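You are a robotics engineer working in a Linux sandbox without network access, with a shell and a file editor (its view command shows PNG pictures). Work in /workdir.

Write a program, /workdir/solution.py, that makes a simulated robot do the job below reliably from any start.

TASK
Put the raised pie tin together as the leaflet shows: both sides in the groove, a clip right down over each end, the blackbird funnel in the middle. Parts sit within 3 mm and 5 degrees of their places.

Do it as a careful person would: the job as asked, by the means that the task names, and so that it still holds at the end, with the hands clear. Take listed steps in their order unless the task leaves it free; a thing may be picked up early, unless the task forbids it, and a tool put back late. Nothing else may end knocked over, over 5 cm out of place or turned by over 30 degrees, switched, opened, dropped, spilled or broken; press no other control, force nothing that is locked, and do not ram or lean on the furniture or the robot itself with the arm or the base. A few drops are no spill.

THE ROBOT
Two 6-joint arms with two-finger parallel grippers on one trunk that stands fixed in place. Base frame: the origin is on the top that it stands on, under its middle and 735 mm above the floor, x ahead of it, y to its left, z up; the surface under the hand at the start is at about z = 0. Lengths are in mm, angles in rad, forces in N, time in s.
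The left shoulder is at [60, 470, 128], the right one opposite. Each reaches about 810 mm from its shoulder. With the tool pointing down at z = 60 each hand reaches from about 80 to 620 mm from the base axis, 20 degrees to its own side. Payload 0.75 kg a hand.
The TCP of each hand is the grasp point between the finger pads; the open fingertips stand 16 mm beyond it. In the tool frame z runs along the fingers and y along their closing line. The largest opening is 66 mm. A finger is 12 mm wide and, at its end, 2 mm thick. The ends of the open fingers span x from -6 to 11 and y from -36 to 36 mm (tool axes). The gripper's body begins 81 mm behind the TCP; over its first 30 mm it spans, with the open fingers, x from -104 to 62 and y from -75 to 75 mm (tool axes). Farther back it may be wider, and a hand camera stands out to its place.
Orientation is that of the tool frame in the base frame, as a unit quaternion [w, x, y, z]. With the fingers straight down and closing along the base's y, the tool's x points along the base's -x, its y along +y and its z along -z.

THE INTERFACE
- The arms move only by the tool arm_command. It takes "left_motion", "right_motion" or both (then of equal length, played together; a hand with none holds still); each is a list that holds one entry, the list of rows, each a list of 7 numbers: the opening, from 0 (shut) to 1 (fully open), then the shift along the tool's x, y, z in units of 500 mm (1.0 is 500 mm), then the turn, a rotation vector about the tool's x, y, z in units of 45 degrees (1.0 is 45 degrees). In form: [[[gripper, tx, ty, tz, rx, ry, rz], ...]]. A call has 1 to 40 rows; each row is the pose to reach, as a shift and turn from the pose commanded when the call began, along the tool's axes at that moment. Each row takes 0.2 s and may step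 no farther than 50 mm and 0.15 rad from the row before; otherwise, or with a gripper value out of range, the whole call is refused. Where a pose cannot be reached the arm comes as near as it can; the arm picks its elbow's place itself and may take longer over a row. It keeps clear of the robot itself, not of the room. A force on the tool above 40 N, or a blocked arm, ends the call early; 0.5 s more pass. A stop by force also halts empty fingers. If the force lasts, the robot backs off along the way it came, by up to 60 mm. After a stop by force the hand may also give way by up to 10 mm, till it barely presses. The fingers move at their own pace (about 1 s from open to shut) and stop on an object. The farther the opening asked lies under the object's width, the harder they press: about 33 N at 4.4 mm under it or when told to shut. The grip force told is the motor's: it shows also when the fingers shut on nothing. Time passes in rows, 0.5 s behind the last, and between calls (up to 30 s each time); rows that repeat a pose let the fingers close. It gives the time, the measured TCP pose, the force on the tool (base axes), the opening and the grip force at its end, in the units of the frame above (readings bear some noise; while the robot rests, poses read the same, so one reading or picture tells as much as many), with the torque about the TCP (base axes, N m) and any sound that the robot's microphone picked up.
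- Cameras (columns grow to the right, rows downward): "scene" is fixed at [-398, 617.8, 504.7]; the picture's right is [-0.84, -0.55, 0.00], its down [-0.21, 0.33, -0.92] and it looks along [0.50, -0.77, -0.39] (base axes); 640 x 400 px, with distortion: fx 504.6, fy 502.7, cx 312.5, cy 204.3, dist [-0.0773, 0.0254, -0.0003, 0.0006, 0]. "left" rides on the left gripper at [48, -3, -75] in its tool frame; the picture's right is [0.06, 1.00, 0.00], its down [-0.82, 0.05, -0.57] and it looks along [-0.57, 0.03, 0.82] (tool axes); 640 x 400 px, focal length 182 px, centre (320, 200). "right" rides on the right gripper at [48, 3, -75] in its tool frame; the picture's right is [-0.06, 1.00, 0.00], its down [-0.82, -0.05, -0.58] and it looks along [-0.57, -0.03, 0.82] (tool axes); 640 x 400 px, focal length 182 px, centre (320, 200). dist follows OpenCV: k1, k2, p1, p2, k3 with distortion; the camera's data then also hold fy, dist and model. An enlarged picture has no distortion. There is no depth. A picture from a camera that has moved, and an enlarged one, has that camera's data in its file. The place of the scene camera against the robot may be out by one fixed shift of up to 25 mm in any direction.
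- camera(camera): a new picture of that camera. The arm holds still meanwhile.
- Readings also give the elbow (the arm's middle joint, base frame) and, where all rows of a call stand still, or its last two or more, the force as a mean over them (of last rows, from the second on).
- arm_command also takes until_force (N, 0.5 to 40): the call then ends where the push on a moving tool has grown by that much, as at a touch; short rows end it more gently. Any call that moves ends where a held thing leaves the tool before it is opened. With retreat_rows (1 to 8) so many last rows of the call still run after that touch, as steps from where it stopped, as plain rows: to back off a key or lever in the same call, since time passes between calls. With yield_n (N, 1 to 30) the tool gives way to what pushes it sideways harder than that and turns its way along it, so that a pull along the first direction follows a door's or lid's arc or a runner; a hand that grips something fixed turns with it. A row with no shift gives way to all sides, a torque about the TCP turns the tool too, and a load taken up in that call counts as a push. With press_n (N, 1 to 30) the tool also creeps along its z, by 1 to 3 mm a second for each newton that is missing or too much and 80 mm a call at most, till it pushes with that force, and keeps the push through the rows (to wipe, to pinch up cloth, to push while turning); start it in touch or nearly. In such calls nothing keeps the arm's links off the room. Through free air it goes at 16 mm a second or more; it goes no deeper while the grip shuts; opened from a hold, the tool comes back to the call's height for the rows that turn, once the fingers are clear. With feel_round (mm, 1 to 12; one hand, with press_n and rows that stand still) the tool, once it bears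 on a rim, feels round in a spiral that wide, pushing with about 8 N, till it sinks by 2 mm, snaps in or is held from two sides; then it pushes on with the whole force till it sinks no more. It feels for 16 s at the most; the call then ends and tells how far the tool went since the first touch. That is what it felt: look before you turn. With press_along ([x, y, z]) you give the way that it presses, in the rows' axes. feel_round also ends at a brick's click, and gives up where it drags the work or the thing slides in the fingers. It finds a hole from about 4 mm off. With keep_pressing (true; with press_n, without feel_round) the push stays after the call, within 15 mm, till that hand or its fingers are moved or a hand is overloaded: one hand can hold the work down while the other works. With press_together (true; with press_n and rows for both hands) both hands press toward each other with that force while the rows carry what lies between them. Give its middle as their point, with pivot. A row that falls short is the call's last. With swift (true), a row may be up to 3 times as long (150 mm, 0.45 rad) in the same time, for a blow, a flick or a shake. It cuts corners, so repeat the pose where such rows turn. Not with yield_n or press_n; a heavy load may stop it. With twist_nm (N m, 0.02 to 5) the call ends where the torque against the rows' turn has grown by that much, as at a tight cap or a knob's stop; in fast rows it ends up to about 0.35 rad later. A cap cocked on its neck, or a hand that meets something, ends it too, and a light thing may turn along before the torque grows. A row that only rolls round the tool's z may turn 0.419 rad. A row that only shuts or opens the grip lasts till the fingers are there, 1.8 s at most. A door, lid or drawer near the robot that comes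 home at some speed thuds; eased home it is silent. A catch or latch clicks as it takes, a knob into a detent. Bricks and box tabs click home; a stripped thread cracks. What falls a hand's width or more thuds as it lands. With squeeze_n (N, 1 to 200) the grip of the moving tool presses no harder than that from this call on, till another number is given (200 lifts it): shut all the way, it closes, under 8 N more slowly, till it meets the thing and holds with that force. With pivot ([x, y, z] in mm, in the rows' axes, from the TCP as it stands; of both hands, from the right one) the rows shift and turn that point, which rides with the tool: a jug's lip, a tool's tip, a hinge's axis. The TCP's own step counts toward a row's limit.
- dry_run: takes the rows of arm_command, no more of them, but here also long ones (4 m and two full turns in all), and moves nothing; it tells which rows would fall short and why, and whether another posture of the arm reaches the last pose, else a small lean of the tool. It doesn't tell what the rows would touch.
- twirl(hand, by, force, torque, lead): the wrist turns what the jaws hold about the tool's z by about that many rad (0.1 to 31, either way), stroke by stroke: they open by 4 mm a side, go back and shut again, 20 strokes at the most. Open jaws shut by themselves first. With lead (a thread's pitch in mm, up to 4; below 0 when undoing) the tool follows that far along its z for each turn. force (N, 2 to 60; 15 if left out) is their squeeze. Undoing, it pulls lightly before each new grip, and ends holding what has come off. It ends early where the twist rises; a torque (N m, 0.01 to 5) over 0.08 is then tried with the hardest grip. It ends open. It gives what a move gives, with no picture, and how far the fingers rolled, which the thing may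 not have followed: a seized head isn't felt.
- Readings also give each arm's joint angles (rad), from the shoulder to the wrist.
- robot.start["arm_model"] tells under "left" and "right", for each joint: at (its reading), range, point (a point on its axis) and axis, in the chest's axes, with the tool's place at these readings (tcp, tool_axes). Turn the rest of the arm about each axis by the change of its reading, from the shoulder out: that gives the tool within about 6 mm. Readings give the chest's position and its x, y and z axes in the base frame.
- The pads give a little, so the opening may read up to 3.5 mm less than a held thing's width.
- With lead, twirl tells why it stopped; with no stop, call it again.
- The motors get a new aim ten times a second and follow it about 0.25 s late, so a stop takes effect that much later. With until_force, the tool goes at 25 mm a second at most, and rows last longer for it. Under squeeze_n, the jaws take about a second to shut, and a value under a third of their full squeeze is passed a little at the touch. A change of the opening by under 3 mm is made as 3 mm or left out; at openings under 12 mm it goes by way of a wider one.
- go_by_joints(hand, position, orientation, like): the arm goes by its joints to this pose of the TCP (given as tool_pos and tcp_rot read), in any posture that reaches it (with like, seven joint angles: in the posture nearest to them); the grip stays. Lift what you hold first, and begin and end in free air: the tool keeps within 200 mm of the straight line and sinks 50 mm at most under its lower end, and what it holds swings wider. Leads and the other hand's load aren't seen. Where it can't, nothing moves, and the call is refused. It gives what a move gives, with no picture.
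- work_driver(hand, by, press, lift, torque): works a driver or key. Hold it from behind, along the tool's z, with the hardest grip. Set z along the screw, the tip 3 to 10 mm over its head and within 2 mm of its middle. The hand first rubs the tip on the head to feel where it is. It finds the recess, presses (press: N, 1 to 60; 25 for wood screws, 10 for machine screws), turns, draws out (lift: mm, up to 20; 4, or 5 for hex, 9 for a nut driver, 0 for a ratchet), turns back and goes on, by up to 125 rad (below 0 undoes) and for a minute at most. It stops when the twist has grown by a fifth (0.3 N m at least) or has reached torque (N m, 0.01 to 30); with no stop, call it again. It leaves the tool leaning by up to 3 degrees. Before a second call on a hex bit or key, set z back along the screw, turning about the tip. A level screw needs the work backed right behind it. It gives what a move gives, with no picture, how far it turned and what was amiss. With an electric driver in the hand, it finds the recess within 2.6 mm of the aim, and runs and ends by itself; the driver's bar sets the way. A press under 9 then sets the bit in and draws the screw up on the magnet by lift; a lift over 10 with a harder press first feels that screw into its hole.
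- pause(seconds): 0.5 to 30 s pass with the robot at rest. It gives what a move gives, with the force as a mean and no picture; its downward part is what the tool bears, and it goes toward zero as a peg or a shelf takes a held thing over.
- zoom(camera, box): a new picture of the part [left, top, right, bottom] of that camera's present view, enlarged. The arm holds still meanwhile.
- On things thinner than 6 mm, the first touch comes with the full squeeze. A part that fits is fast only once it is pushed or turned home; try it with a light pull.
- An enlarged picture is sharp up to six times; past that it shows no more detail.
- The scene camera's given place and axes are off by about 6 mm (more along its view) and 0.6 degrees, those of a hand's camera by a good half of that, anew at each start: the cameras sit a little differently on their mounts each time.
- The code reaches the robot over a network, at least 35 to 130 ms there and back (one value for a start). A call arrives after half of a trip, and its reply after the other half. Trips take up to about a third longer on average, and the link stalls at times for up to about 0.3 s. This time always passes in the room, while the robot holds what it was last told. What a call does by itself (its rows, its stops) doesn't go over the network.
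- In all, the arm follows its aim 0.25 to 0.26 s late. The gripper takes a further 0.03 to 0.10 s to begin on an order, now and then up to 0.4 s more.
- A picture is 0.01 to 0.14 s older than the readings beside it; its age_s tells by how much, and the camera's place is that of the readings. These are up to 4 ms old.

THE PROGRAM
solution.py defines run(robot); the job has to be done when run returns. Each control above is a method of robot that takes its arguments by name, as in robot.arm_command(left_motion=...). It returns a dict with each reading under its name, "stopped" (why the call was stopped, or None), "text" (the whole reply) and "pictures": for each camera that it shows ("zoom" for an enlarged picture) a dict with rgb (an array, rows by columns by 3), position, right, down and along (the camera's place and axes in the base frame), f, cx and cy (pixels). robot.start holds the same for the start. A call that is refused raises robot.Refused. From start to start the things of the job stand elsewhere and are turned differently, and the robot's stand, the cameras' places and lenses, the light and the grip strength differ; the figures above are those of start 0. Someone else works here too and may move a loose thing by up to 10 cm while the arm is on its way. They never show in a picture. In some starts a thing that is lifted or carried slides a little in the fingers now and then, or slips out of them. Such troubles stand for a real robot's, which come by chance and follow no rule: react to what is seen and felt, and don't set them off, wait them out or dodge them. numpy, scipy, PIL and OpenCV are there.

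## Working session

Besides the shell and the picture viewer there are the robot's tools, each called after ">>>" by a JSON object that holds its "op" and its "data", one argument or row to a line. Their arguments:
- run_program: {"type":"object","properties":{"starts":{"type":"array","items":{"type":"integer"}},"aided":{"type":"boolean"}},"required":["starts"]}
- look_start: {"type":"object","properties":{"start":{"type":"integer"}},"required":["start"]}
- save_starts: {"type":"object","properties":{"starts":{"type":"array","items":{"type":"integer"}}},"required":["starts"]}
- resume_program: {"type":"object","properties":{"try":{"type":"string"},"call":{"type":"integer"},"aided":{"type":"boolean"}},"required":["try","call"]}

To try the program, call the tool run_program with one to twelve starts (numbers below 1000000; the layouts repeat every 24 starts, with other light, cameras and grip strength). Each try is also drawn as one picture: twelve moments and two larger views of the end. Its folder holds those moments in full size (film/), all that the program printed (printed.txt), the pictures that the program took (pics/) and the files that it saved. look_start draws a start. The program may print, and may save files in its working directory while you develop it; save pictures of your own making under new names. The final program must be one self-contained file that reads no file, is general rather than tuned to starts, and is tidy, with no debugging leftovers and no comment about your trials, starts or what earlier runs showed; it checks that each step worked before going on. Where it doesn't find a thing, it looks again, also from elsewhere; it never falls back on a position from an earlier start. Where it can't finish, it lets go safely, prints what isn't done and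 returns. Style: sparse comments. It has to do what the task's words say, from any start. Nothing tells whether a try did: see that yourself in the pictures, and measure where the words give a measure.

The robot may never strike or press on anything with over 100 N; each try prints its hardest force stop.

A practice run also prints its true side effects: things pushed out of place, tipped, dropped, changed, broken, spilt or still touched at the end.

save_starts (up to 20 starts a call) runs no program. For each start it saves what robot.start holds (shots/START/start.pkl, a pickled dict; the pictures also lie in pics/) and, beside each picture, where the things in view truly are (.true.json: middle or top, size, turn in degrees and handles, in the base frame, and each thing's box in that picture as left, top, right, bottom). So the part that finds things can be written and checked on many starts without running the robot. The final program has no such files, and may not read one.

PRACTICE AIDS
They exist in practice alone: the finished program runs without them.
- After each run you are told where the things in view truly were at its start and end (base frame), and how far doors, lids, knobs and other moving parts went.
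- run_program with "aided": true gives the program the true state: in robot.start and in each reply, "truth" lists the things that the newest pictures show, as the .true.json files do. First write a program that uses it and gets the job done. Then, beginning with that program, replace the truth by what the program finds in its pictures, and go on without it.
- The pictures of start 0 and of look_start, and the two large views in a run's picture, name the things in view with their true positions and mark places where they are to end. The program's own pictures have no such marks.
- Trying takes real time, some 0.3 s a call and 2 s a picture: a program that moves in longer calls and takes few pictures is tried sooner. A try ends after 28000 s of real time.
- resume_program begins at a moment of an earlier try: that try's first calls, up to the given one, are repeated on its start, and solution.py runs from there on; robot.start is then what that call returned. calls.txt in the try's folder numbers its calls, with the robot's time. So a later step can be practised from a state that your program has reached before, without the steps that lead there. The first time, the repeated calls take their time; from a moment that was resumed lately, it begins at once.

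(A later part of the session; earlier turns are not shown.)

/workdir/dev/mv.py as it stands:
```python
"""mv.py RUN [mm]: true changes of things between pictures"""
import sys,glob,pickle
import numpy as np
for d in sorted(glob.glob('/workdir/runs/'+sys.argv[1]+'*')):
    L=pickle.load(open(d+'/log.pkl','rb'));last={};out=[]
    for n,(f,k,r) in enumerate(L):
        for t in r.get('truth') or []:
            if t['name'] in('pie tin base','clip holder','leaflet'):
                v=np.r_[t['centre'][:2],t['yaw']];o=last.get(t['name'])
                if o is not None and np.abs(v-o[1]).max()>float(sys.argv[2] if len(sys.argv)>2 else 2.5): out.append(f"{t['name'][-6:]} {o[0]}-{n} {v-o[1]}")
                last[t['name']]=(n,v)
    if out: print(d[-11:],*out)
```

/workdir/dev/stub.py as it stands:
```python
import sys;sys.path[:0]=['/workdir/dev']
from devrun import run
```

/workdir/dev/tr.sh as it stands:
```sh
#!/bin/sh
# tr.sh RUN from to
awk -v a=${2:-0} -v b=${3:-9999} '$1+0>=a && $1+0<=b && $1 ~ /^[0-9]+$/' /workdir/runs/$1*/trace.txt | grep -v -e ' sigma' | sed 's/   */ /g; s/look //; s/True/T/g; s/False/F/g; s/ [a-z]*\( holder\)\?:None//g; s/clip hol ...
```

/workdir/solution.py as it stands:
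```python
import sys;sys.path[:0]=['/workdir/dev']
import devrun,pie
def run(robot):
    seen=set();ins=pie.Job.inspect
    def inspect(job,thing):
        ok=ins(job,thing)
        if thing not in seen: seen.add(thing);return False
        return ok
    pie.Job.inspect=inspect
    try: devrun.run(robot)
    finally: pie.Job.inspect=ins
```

>>> {"op": "run_program", "data": {
  "starts": [13,20,17],
  "aided": true
}}

```text
start 13: the program ran to its end; ended at 939 s after 466 calls; force stops 0; side effects: none; picture: runs/020_start13/film.png
truly, at the start (base frame, mm): pie tin base middle [187.0, -70.0, 9.0], turned -77.0 degrees; fluted tin side middle [264.0, 299.0, 38.0], turned 170.0 degrees; fluted tin side middle [250.0, -319.0, 38.0], turned -98.0 degrees; copper clip middle [105.0, -253.0, 50.0], turned -88.0 degrees; copper clip middle [107.0, -312.0, 50.0], turned -88.0 degrees; blackbird pie funnel middle [57.0, 89.0, 46.0], turned -71.0 degrees; leaflet middle [472.0, -125.0, 133.0], turned -93.0 degrees; clip holder middle [106.0, -283.0, 33.0], turned -88.0 degrees
truly, at the end (base frame, mm): pie tin base middle [187.0, -73.0, 9.0], turned -76.0 degrees; fluted tin side middle [163.0, -79.0, 42.0], turned 104.0 degrees; fluted tin side middle [211.0, -67.0, 42.0], turned -76.0 degrees; copper clip middle [166.0, 13.0, 63.0], turned -75.0 degrees; copper clip middle [208.0, -159.0, 63.0], turned -77.0 degrees; blackbird pie funnel middle [188.0, -72.0, 57.0], turned -76.0 degrees; clip holder middle [107.0, -283.0, 33.0], turned -88.0 degrees; leaflet middle [472.0, -125.0, 133.0], turned -93.0 degrees

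start 20: the program ran to its end; ended at 949 s after 469 calls; force stops 0; side effects: none; picture: runs/020_start20/film.png
truly, at the start (base frame, mm): pie tin base middle [186.0, -6.0, 9.0], turned 49.0 degrees; fluted tin side middle [106.0, 265.0, 38.0], turned 146.0 degrees; fluted tin side middle [290.0, -352.0, 38.0], turned 29.0 degrees; copper clip middle [32.0, -272.0, 50.0], turned -68.0 degrees; copper clip middle [55.0, -328.0, 50.0], turned -68.0 degrees; blackbird pie funnel middle [-5.0, -127.0, 46.0], turned -121.0 degrees; clip holder middle [44.0, -300.0, 33.0], turned -68.0 degrees; leaflet middle [437.0, -24.0, 133.0], turned -89.0 degrees
truly, at the end (base frame, mm): pie tin base middle [185.0, -7.0, 9.0], turned 49.0 degrees; fluted tin side middle [204.0, -22.0, 42.0], turned -132.0 degrees; fluted tin side middle [166.0, 10.0, 42.0], turned 48.0 degrees; copper clip middle [244.0, 61.0, 63.0], turned 48.0 degrees; copper clip middle [126.0, -73.0, 63.0], turned 47.0 degrees; blackbird pie funnel middle [185.0, -7.0, 57.0], turned -132.0 degrees; clip holder middle [43.0, -301.0, 33.0], turned -68.0 degrees; dowel arm middle [150.0, 800.0, 22.0], turned 0.0 degrees
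the first side: the side isn't between the fingers
the second side: the side isn't between the fingers
the second side: the side isn't where it was

start 17: the program ran to its end; ended at 828 s after 415 calls; force stops 0; side effects: none; picture: runs/020_start17/film.png
truly, at the start (base frame, mm): pie tin base middle [253.0, 63.0, 9.0], turned 88.0 degrees; fluted tin side middle [333.0, 355.0, 38.0], turned 47.0 degrees; fluted tin side middle [283.0, -280.0, 38.0], turned -100.0 degrees; copper clip middle [124.0, -118.0, 50.0], turned -64.0 degrees; copper clip middle [150.0, -172.0, 50.0], turned -64.0 degrees; blackbird pie funnel middle [158.0, 238.0, 46.0], turned 21.0 degrees; leaflet middle [495.0, -67.0, 133.0], turned -103.0 degrees; clip holder middle [137.0, -145.0, 33.0], turned -64.0 degrees
truly, at the end (base frame, mm): pie tin base middle [254.0, 62.0, 9.0], turned 87.0 degrees; fluted tin side middle [230.0, 62.0, 42.0], turned 87.0 degrees; fluted tin side middle [279.0, 61.0, 42.0], turned -93.0 degrees; copper clip middle [259.0, 153.0, 63.0], turned -92.0 degrees; copper clip middle [250.0, -28.0, 63.0], turned -93.0 degrees; blackbird pie funnel middle [254.0, 61.0, 57.0], turned 87.0 degrees; clip holder middle [138.0, -145.0, 33.0], turned -65.0 degrees
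the first side: the side isn't between the fingers
the second side: the side isn't between the fingers
```

```bash
cd /workdir && cp dev/stub.py solution.py && cd dev && python ev.py 020; for s in 13 17; do sh tr.sh 020_start$s 0 999 | grep -e result -e midway -e raised -e pressed -e TROUBLE | cut -c1-150; done; python mv.py 020_start13 | cut -c1-300 | head
```

```text
 13 C+(-1.5,-0.4,0|-1,0) C-(1.5,0.4,0|1,0) F(-0.7,1.2,0|0,0) S+(-0.0,0.2,0|0,0) S-(0.0,-0.2,0|0,0)
 17 C+(1.1,-0.2,0|1,0) C-(-0.1,-0.7,0|0,0) F(-1.0,-0.1,0|0,0) S+(-1.3,-0.5,0|0,0) S-(0.3,-0.5,0|0,0)
 20 C+(0.0,0.1,0|-1,0) C-(1.5,1.2,0|-2,0) F(0.0,0.0,0|-1,0) S+(0.4,1.0,0|-1,0) S-(1.1,0.3,0|-1,0)
 44 pressed 0.0 [ 1.1 -0.2 0.1 0.3 -0.1 0.1]
 50 result funnel [ 0.1 -0.2 -0.1 0.2 0.4 -0.4]
 79 pressed 0.4 [ 0.6 -0.6 0.4 -0.3 0.2 0.2]
 86 result funnel [-0.2 -0.3 0.2 0.2 -0.2 0.2]
125 pressed -0.2 [-0.3 1.5 -0.4 0.3 0.3 -0.1]
130 result side [ 0.9 -0. 0. -0. 0. 0.2]
165 pressed -0.4 [-0.1 -1.1 -0.4 -0.2 -0.3 0.7]
171 result side [-0.9 0. 0. 0. 0.1 1.1]
204 pressed -0.4 [-1.3 -0.4 -0.3 0. 0.4 -0.1]
211 result side [-0.7 -0.4 -0. -0. -0.1 0.5]
252 pressed 0.1 [-0.2 0.3 -0.2 -0.4 0.4 -0.2]
259 result side [ 1.1 0. 0. 0.1 -0.1 -1.3]
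304 midway [ 0.8 -0.7 24.4]
314 pressed 0.1 [ 0.2 0.8 -0.6 -0.6 -0.7 0.3]
321 result clip [-0. 0.5 -0. -1. -1.1 -1.1]
337 raised [-1. -0.2 -4.2]
340 midway [ 0. -0.3 4.2 -0.1 -0.6 0.4] [ 0.5 -1.2 -1. -2. -0.2 -0.1] [ 1. -0.5 0.1 0.1 -0.3 0.5]
351 pressed -0.2 [ 0.8 -0.9 -0.9 -1.6 -2.7 0.7]
358 result clip [-0.9 1.4 -0.4 0.1 0.8 2.1]
403 midway [ 1.2 -0.2 23.6]
416 pressed -0.2 [ 1.6 -1.6 -0.8 -0.7 -1.7 -0.5]
423 result clip [ 1. -0.9 0.3 -0.2 -0. -1.8]
440 raised [ 1.5 -9.2 -0.5]
446 midway [ 1.1 -0.4 5.1 0.2 -0.1 -0.3] [-0.1 -1. -0.6 -1.4 0.3 -0.3] [ 0.6 0. -0.2 0. -0.2 -0.5]
454 pressed 0.1 [-2.1 0.6 -0.7 0.4 1.8 0.1]
461 result clip [-1.8 0.5 -0.1 0.6 0.2 0.4]
464 result clip [ 0.3 -0.1 -0.3 0.5 -0.2 1. ]
 50 pressed -0.1 [-1. 0.1 -0.3 0.7 -0.8 0.6]
 56 result funnel [0.1 0.2 0.1 0.2 0.1 0.4]
 86 pressed 0.0 [ 0.5 -0.7 0. 0.1 -0.4 0.2]
 93 result funnel [ 0.4 -0.2 0.1 -0.2 -0.2 0.6]
125 pressed 0.1 [-0.9 0.2 -0. -0. 0. -0. ]
132 result side [-1.1 -0.2 -0. -0. -0.1 0.5]
140 TROUBLE the side isn't between the fingers
144 result side [-0.8 -0.5 -0. -0.1 -0.1 0.4]
180 pressed -0.2 [-1.1 0.2 -0.1 0.1 0.3 0.5]
187 result side [-1.3 -0.1 -0.1 -0.1 -0. 1.2]
195 TROUBLE the side isn't between the fingers
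201 result side [-1.8 -0. -0.1 -0.1 0.1 1. ]
251 midway [ 2.9 -0.8 23.6]
261 pressed -0.2 [-0.5 0.1 -1. -0.1 -0.8 0.1]
268 result clip [-1.6 0.6 0.2 -0.1 -0.6 1.2]
285 raised [ 4.9 8.5 -0.3]
291 midway [ 0.2 -0.5 5.9 -0.1 -1. -0.1] [-0.7 0.2 -0.2 0. -0.2 1.2] [ 1.4 0.4 -0.8 0.7 -0.2 -1.5]
301 pressed 0.1 [ 1.3 0.9 -0.8 -0.5 -2.4 -0. ]
308 result clip [ 0.2 0.7 -0.7 -1.3 0. -1.5]
350 midway [ 2.1 1.2 22.9]
368 pressed 0.8 [-1.9 0.2 -0.1 -0.6 2. -0.9]
375 result clip [-0.9 0.9 0.4 0.4 0.5 -0. ]
391 raised [-0.7 -0.7 -3.4]
396 midway [-1.3 0.2 7.8 -1.3 -1.4 0.8] [ 2.2 0.3 -0.6 -0.2 -0. -2.5] [ 1.1 -1. -0.4 -2. -0.2 -0.1]
403 pressed 1.8 [-1.1 -1.7 1. -2.2 0.2 0.6]
410 result clip [ 0.8 -0.5 0.4 0.5 0.5 -1.4]
413 result clip [ 0.1 0.3 -0.5 -0.6 -0.3 -1.2]
```

```bash
cd /workdir; ls; cat build.sh; wc -l src/*.py
```

```text
__pycache__
build.sh
dev
lay.py
mont.py
pics
pie.py
runs
shots
solution.py
src
src019
start0
cd /workdir; cat src/p?.py > pie.py
  253 src/p1.py
  204 src/p2.py
  178 src/p3.py
  183 src/p4.py
  114 src/p5.py
  120 src/p6.py
  295 src/p7.py
  478 src/p8.py
 1825 total
```

```bash
cd /workdir; cat src/p8.py
```

```text
# ---------------------------------------------------------------- the job

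SURVEY = [((280, 260, 275), 0, -4), ((220, 110, 265), 80, -4), ((240, 260, 275), 0, 14), ((185, 290, 265), 10, 31)]
STEPS = [(FUNNEL, "the funnel"), (SIDE, "the first side"), (SIDE, "the second side"),
         (CLIP, "the first clip"), (CLIP, "the second clip")]
ALLOWED = 3.0, 5.0


def report(*words):
    pass


def holds(hand, thing):
    least, most = HANDLING[thing.body].widths
    return least < hand.width < most


def near(A, B, shift, turning):
    return distance(A, B) < shift and np.linalg.norm(turn_vector(A[:3, :3].T @ B[:3, :3])) < turning * DEG


def corners(thing):
    return apply(thing.pose(), thing.body.corners)


class Job:
    def __init__(self, robot):
        self.scene = Scene(robot)
        self.seated, self.tried = {}, []
        self.worker, self.goal, self.misses = None, None, 0

    # -------- moving

    def go(self, hand, path, pace=1.0, **options):
        reason = "no way there" if path is None else hand.follow(path, pace, **options)
        if hand.held and not holds(hand, hand.held):
            raise Trouble(f"the {hand.held.name} slipped out")
        if reason:
            raise Trouble(f"the {hand.name} hand stopped: {reason}")

    def park(self, hand):
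        if np.abs(hand.q - home(hand)).max() > 0.1 and not hand.held:
            self.go(hand, Space(self.scene, hand).route(home(hand)))

    def travel(self, hand, T):
        goal = hand.joints(T)
        if goal is None:
            raise Trouble(f"out of the {hand.name} hand's reach")
        self.park(self.scene.other(hand))
        space = Space(self.scene, hand)
        self.go(hand, space.carry(goal) if hand.held else space.route(goal), 0.7 if hand.held else 1.0)

    def glide(self, hand, T, pace=0.5, give=2, **options):
        path, other = straight(hand, hand.tool(), T, give), self.scene.other(hand)
        if path and min(gap(hand.bodies(q)[:6], other.bodies()[:6]) for q in path) < 28:
            self.park(other)
        self.go(hand, path, pace, **options)

    def settle(self, hand, T, points, tolerance):
        """Corrects the tool till points that ride with it are where they belong; the joints stick a little."""
        for k in range(10):
            miss = (apply(hand.tool(), points) - apply(T, points)) * [1, 1, 0.6]
            if np.linalg.norm(miss, axis=1).max() < tolerance * (1 + k / 5):
                report('   settle', k, miss.round(1).tolist())
                return
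            self.glide(hand, T, 0.3)
        hand.rest()
        raise Trouble(f"the {hand.name} hand doesn't come to its place")

    def press(self, hand, T, push, step):
        """Brings the tool down to T in steps, with at most that push; returns the way that is left."""
        idle = min(hand.force[2], 6)
        for _ in range(25):
            miss = T[:3, 3] - hand.tool()[:3, 3]
            left = -miss[2]
            report('   down', (-miss).round(1), hand.force)
            if left < 0.2 or hand.force[2] - idle > push * (1 if left > 2 else 0.45):
                break
            aim = pose([*(0.6 * miss[:2]).clip(-1.5, 1.5), -np.clip(left, 1, step)]) @ hand.aim
            if hand.send([between(hand.aim, aim, 0.5), aim, aim]):
                break
        left = hand.tool()[2, 3] - T[2, 3]
        hand.rest()
        if not holds(hand, hand.held):
            raise Trouble(f"the {hand.held.name} slipped out")
        return left

    def withdraw(self, hand):
        """Draws a hand out from among the things, with what it holds unless that is seated."""
        thing = hand.held
        if thing in self.seated:
            self.release(hand, self.scene.base, self.seated[thing])
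        elif thing and holds(hand, thing):
            handling = HANDLING[thing.body]
            rise = handling.staging(handling.places[0][0])[2, 3] - thing.pose()[2, 3]
            if rise > 2:
                self.glide(hand, raised(hand.tool(), rise), 0.3, 8, free=False)
            return
        elif thing:
            hand.held = thing.parent = thing.link = None
        if distance(backed(hand.tool()), hand.tool()) > 5:
            self.glide(hand, hand.tool() @ pose(-3 * Z), 0.2, 3, free=False)
            self.glide(hand, backed(hand.tool()), 0.4, 15)
        if hand.opening < FULL_OPENING:
            hand.grip(FULL_OPENING)

    # -------- looking

    def survey(self, wander):
        """Pictures from above the table, from viewpoints that are scattered by wander."""
        scene, pictures = self.scene, []
        for views in (SURVEY[:1], SURVEY[1:]):
            for hand in scene.hands:
                for position, yaw, pitch in [] if hand.held else views:
                    x, y, z, turning, leaning = wander * scene.rng.uniform(-1, 1, 5) * [50, 60, 25, 40, 10]
                    goal = stance(hand, np.add(position, [x, y, z]), yaw + turning, pitch + leaning)
                    space = Space(scene, hand)
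                    if hand.joints(hand.tool(goal)) is not None and space.clearance(goal) > 15:
                        if (path := space.route(goal, gaps=[TRAVEL_GAP])) is not None:
                            self.go(hand, path)
                            pictures.append(scene.shoot(hand))
        return pictures

    def search(self):
        """Finds whatever isn't known to be somewhere."""
        scene = self.scene
        for wander in (0, 0.7, 1):
            missing = [thing for thing in scene.things if thing.link is None]
            if not set(missing) - {scene.leaflet}:
                return
            pictures = self.survey(wander)
            for thing in missing:
                if thing.body is not CLIP:
                    scene.locate(thing, pictures)
                elif thing.last is None and scene.holder.known():
                    thing.last = BLADES[scene.clips.index(thing)]
                    thing.put(scene.holder, thing.last, (1, 0.4, 0.3), 0.7)
            if scene.base in missing and scene.base.known() and len(pictures) > 6:
                scene.room[:, 1] = room_edge(pictures, -1), room_edge(pictures, 1)
            report('   searched', scene.room[:, 1], len(pictures), [(t.name, t.known()) for t in missing])
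        for thing in scene.things:
            if thing.link is None and thing is not scene.leaflet:
                raise Trouble(f"can't find the {thing.name}")

    def look(self, hand, things, focus, earlier=None):
        picture, earlier = self.scene.shoot(hand, focus), [] if earlier is None else earlier
        seen = {thing: self.scene.sight(picture, thing, earlier) for thing in self.scene.things if thing in things}
        earlier.append(picture)
        report('   look', hand.name, round(picture.f), *(f"{t.name}:{s}" for t, s in seen.items()))
        return seen

    def measure(self, hand, origin, thing, points, tolerance):
        """Looks from the hand, then from the other one, till the thing's points are known well enough."""
        scene, helper, used, pictures = self.scene, self.scene.other(hand), [], []
        verdicts = {t: [] for t in (thing, origin) if isinstance(t, Thing)}
        things = [thing] + [t.parent for t in verdicts if isinstance(t.parent, Thing)] + list(verdicts)
        if scene.base in things:
            things += [t for t in self.seated if t.body is SIDE]
        things = list(dict.fromkeys(things))
        for k in range(6):
            focus = corners(thing)
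            if origin is scene.base:
                around_it = np.linalg.norm((corners(origin) - thing.pose()[:3, 3])[:, :2], axis=1)
                focus = np.vstack([focus, corners(origin)[around_it < (65 if thing.body is CLIP else 200)]])
            if k:
                self.go(helper, plan_view(scene, helper, origin, thing, points, things, focus, used))
                used.append(helper.q)
            seen = self.look(helper if k else hand, things, focus, pictures)
            for t in verdicts:
                verdicts[t].append(seen[t])
            sigma = doubt(scene.graph.predict(origin.chain(), thing.chain())[1], points)
            report('   sigma', round(sigma, 2))
            unseen = [t for t in verdicts if True not in verdicts[t]]
            if not unseen and sigma < tolerance * (1 + k / 3):
                return
            for t in unseen:
                if verdicts[t].count(False) >= (3 if t.parent else 2):
                    self.give_up_on(t)
        raise Trouble(f"can't make out the {thing.name}")

    def give_up_on(self, thing):
        if thing.parent is self.scene.holder:
            thing = thing.parent
        if not isinstance(thing.parent, Hand):
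            thing.parent = thing.link = None
            self.seated.pop(thing, None)
        raise Trouble(f"the {thing.name} isn't where it was")

    # -------- taking

    def free_places(self, body):
        return [poses for poses in HANDLING[body].places if not any(P is Q for P in poses for Q in self.seated.values())]

    def plan(self, things, places):
        """The easiest transfer that leaves one for the other thing too; else one by way of a resting place."""
        scene, base = self.scene, self.scene.base.pose()
        plans = {(thing, k): plan_transfer(scene, thing, thing.pose(), [base @ T for T in poses], self.tried)
                 for thing in things for k, poses in enumerate(places)}

        def cost(key):
            rest = [plan[0] for (thing, k), plan in plans.items() if thing is not key[0] and k != key[1]]
            return 1.1 * plans[key][0] + min(min(rest, default=0), 40)

        thing, k = min(plans, key=cost)
        if plans[thing, k][1]:
            return thing, *plans[thing, k][1:], (scene.base, places[k])
        for parent, poses in resting_places(scene, thing, [base @ T for poses in places for T in poses]):
            _, hand, grasp = plan_transfer(scene, thing, thing.pose(), [frame(parent) @ T for T in poses], self.tried)
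            if hand:
                return thing, hand, grasp, (parent, poses)
        raise Trouble(f"no hand can move the {thing.name}")

    def approach(self, things, places):
        """Brings a hand over one of the things, till the plan fits what it sees there."""
        scene = self.scene
        for _ in range(4):
            thing, hand, grasp, self.goal = self.plan(things, places)
            report(thing.name, hand.name, grasp[:3, 3].round(), round(np.arcsin(grasp[2, 0]) / DEG), self.goal[0] and self.goal[0].name)
            planned = thing.pose(), scene.base.pose()
            self.tried.append((hand, grasp))
            self.travel(hand, backed(planned[0] @ grasp))
            scene.review(scene.shoot(hand))
            report('   reviewed')
            if thing is scene.funnel and not scene.beak_known:
                scene.face_beak(scene.shoot(hand, corners(thing)))
            if all(near(A, B, 15, 8) for A, B in zip(planned, (thing.pose(), scene.base.pose()))):
                return hand, thing, grasp
            self.tried.pop()
        raise Trouble(f"the {thing.name} doesn't stay in its place")

    def pick(self, things, places):
        hand, thing, grasp = self.approach(things, places)
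        handling = HANDLING[thing.body]
        self.measure(hand, hand, thing, grasp[None, :3, 3], 1.2)
        hand.grip(handling.approach)
        self.glide(hand, backed(thing.pose() @ grasp))
        self.glide(hand, thing.pose() @ grasp @ pose(-6 * Z), until_force=25)
        if self.look(hand, [thing], corners(thing))[thing] is False:
            raise Trouble(f"the {thing.name} isn't between the fingers")
        self.settle(hand, thing.pose() @ grasp, np.zeros((1, 3)), 1.0)
        if not straight(hand, hand.tool(), raised(hand.tool(), handling.lift), 4):
            raise Trouble(f"the {hand.name} hand couldn't lift the {thing.name}")
        held = inverse(hand.tool()) @ thing.pose()
        hand.grip(0)
        report('   gripped', hand.width, to_twist(held @ grasp).round(2))
        if not holds(hand, thing):
            hand.grip(handling.approach)
            raise Trouble(f"the grip missed the {thing.name}")
        hand.renew()
        hand.held, self.worker, self.misses = thing, hand, 0
        thing.put(hand, held, 1.5, 2)
        return hand

    def lift(self, hand):
        thing = hand.held
        self.seated.pop(thing, None)
        self.glide(hand, raised(hand.tool(), HANDLING[thing.body].lift), 0.3, 5, free=False)
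        self.look(hand, [thing], corners(thing))
        report('   lifted', hand.width, (thing.link.value / spread(1, 1)).round(1))

    # -------- placing

    def deliver(self, hand, onward=True):
        """Puts the load in its place, or else down where it can be taken anew."""
        scene, thing = self.scene, hand.held
        places = self.free_places(thing.body) if onward else []
        direct = [self.goal] + [(scene.base, poses) for poses in places] if onward and self.misses < 2 else []
        self.misses += 1
        resting = resting_places(scene, thing, [scene.base.pose() @ T for poses in places for T in poses])
        for parent, poses in itertools.chain(direct, resting):
            if (place := plan_delivery(scene, hand, parent, poses)) is not None:
                self.insert(hand, parent, place)
                return self.seat(hand, parent, place)
        raise Trouble(f"there is nowhere to put the {thing.name}")

    def mouth(self, thing, parent, place):
        """Where a part has to enter: a clip goes by the flanges of the two sides."""
        if thing.body is not CLIP or parent is not self.scene.base:
            return place @ pose(0.3 * Y * (thing.body is SIDE))
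        offsets = [inverse(place) @ t.link.pose() @ inverse(P) @ place for t, P in self.seated.items() if t.body is SIDE]
        return place @ from_twist(np.mean([to_twist(T) for T in offsets], 0) * [0, 1, 0, 0, 0, 0.5])

    def tool_for(self, hand, parent, T, height=0.0):
        return frame(parent) @ raised(T, height) @ inverse(hand.held.link.pose())

    def insert(self, hand, parent, place):
        """Carries the load over its place, lines it up and starts it in."""
        thing, origin = hand.held, parent or hand
        handling, entry = HANDLING[thing.body], HANDLING[thing.body].entry
        if thing.body is CLIP and parent is self.scene.base:
            origin = next(t for t in self.seated if t.body is SIDE)

        def over(height):
            return self.tool_for(hand, parent, self.mouth(thing, parent, place), height)

        report('   deliver', parent and parent.name, place[:3, 3].round())
        self.travel(hand, self.tool_for(hand, parent, handling.staging(place)))
        thing.loosen(1.0, 1.0)
        self.measure(hand, origin, thing, handling.points, 0.6)
        report('   staged', hand.width, (thing.link.value / spread(1, 1)).round(1))
        if handling.aside:
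            self.glide(hand, self.tool_for(hand, parent, place @ pose(4 * Y), entry + 12), 0.3)
        self.glide(hand, over(entry + 4), 0.3)
        self.measure(hand, origin, thing, handling.points, 0.6)
        self.settle(hand, over(entry + 3), apply(thing.link.pose(), handling.points), 0.7)
        self.glide(hand, over(entry + 0.5), 0.15, free=False)
        if thing.body is CLIP:
            if self.press(hand, over(entry - 11), 12, 2.5) > 4:
                self.jammed(thing, parent)
            self.press(hand, self.tool_for(hand, parent, place, 24), 14, 4)
            self.shaken(thing, parent)
            self.measure(hand, parent, thing, thing.body.centre[None], 0.5)
            x, y, z = apply(inverse(frame(parent) @ place) @ thing.pose(), np.zeros(3))
            report('   midway', np.round([x, y, z], 1))
            if abs(x) > 5 or abs(y) > 5 or z > entry - 8:
                self.jammed(thing, parent)
            self.glide(hand, self.tool_for(hand, parent, place, min(z, 24) - 6), 0.15, free=False)

    def seat(self, hand, parent, place):
        """Presses the load home and lets go of it."""
        thing = hand.held
        clip = thing.body is CLIP
        if clip and parent is self.scene.base:
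            self.seated[thing] = place
        T = self.tool_for(hand, parent, place, -0.8) if clip else self.tool_for(hand, parent, self.mouth(thing, parent, place))
        left = self.press(hand, T, HANDLING[thing.body].push, 4 if clip else 2)
        report('   pressed', round(left, 1), self.offset(thing, parent, place))
        if left > 3 and not clip:
            self.jammed(thing, parent)
        self.release(hand, parent, place)
        self.withdraw(hand)

    def shaken(self, thing, parent):
        """Allows for what a touch may have moved."""
        if parent:
            parent.loosen(1.5, 1.0)
        for other in self.seated:
            if other.body is not FUNNEL and other is not thing:
                other.loosen(*HANDLING[other.body].play)
        if isinstance(thing.parent, Hand):
            thing.loosen(0.7, 0.7)

    def jammed(self, thing, parent):
        self.shaken(thing, parent)
        thing.loosen(2, 2)
        raise Trouble(f"the {thing.name} doesn't go in")

    def release(self, hand, parent, place):
        thing, handling = hand.held, HANDLING[hand.held.body]
        T = inverse(frame(parent)) @ thing.pose()
        hand.grip(handling.release)
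        hand.held = None
        hand.renew()
        thing.put(parent, raised(T, max(place[2, 3] - T[2, 3], 0)) if thing.body is CLIP else place, *handling.play)
        if parent is self.scene.base:
            self.seated[thing] = place
        self.shaken(thing, parent)

    def offset(self, thing, parent, place):
        T = inverse(frame(parent) @ place) @ thing.pose()
        return np.r_[apply(T, thing.body.centre) - thing.body.centre, to_twist(T)[3:] / DEG].round(1)

    # -------- checking

    def sits(self, thing, shift, turning):
        middle = pose(thing.body.centre)
        return near(self.seated[thing] @ middle, thing.link.pose() @ middle, shift, turning)

    def inspect(self, thing):
        """Whether a seated part sits well; one that seems not to is measured more closely."""
        points = thing.body.centre + 25 * circle(4)
        for tolerance in (0.8, 0.4):
            if thing.body is FUNNEL:
                self.look(self.worker, [thing], corners(thing))
            self.measure(self.worker, self.scene.base, thing, points, tolerance)
            report('   result', thing.name, self.offset(thing, self.scene.base, self.seated[thing]))
            if self.sits(thing, *HANDLING[thing.body].limits):
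                return True
        return False

    def check(self, thing):
        """Seats a part again till it sits well."""
        for _ in range(2):
            if self.inspect(thing):
                return
            place = self.seated[thing]
            hand = self.pick([thing], [[place]])
            if thing.body is CLIP:
                self.reseat(hand, place)
            else:
                self.lift(hand)
                self.deliver(hand)
                if thing not in self.seated:
                    return
        if not self.inspect(thing) and not self.sits(thing, *ALLOWED):
            raise Trouble(f"the {thing.name} doesn't sit in its place")

    def reseat(self, hand, place):
        base, thing = self.scene.base, hand.held
        self.measure(hand, base, thing, thing.body.centre[None], 0.5)
        height = (inverse(base.pose() @ place) @ thing.pose())[2, 3]
        self.glide(hand, self.tool_for(hand, base, place, max(height, REL)), 0.15, free=False)
        report('   raised', hand.force)
        self.shaken(thing, base)
        self.measure(hand, base, thing, thing.body.centre[None], 0.5)
        report('   midway', self.offset(thing, base, place), *(self.offset(t, base, P) for t, P in self.seated.items() if t.body is SIDE))
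        self.seat(hand, base, place)

    # -------- the steps

    def fit(self, body, count):
        """Goes on with a step till so many parts of this kind are seated and checked."""
        for _ in range(5):
            self.search()
            kind = [thing for thing in self.scene.things if thing.body is body]
            if sum(thing in self.seated for thing in kind) < count:
                hand = next((hand for hand in self.scene.hands if hand.held), None)
                if hand is None:
                    hand = self.pick([thing for thing in kind if thing not in self.seated], self.free_places(body))
                    self.lift(hand)
                self.deliver(hand)
            if sum(thing in self.seated for thing in kind) >= count:
                newest = list(self.seated)[-1]
                self.check(newest)
                if newest in self.seated:
                    return self.tried.clear()
        raise Trouble("it doesn't get to its place")

    def check_all(self):
        for thing in reversed(list(self.seated)[:-1]):
            if thing.body is CLIP:
                self.check(thing)
            elif not self.sits(thing, *ALLOWED) and not self.inspect(thing) and not self.sits(thing, *ALLOWED):
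                raise Trouble(f"the {thing.name} doesn't sit in its place")

    def clear_hands(self):
        for hand in self.scene.hands:
            if hand.held and self.misses < 9:
                self.misses += 3
                self.deliver(hand, onward=False)
            elif hand.held:
                self.press(hand, raised(hand.tool(), -corners(hand.held)[:, 2].min()), 10, 6)
                hand.grip(HANDLING[hand.held.body].release)
                self.withdraw(hand)
        for hand in self.scene.rng.permutation(self.scene.hands):
            self.park(hand)

    def attempt(self, name, action, *arguments):
        for _ in range(7):
            try:
                for hand in self.scene.hands:
                    self.withdraw(hand)
                action(*arguments)
                return True
            except (Trouble, self.scene.robot.Refused) as trouble:
                report('TROUBLE', trouble)
                print(f"{name}: {trouble}")
        return False

    def assemble(self):
        for k, (body, name) in enumerate(STEPS):
            if not self.attempt(name, self.fit, body, sum(b is body for b, _ in STEPS[:k + 1])):
                print("Not done:", ", ".join(name for _, name in STEPS[k:]))
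                break
        else:
            if not self.attempt("the whole tin", self.check_all) or len(self.seated) < len(STEPS):
                print("Not done: a part doesn't sit in its place")
        if not self.attempt("clearing the hands", self.clear_hands):
            print("Not done: the hands aren't clear")


REL = 4


def run(robot):
    Job(robot).assemble()
```

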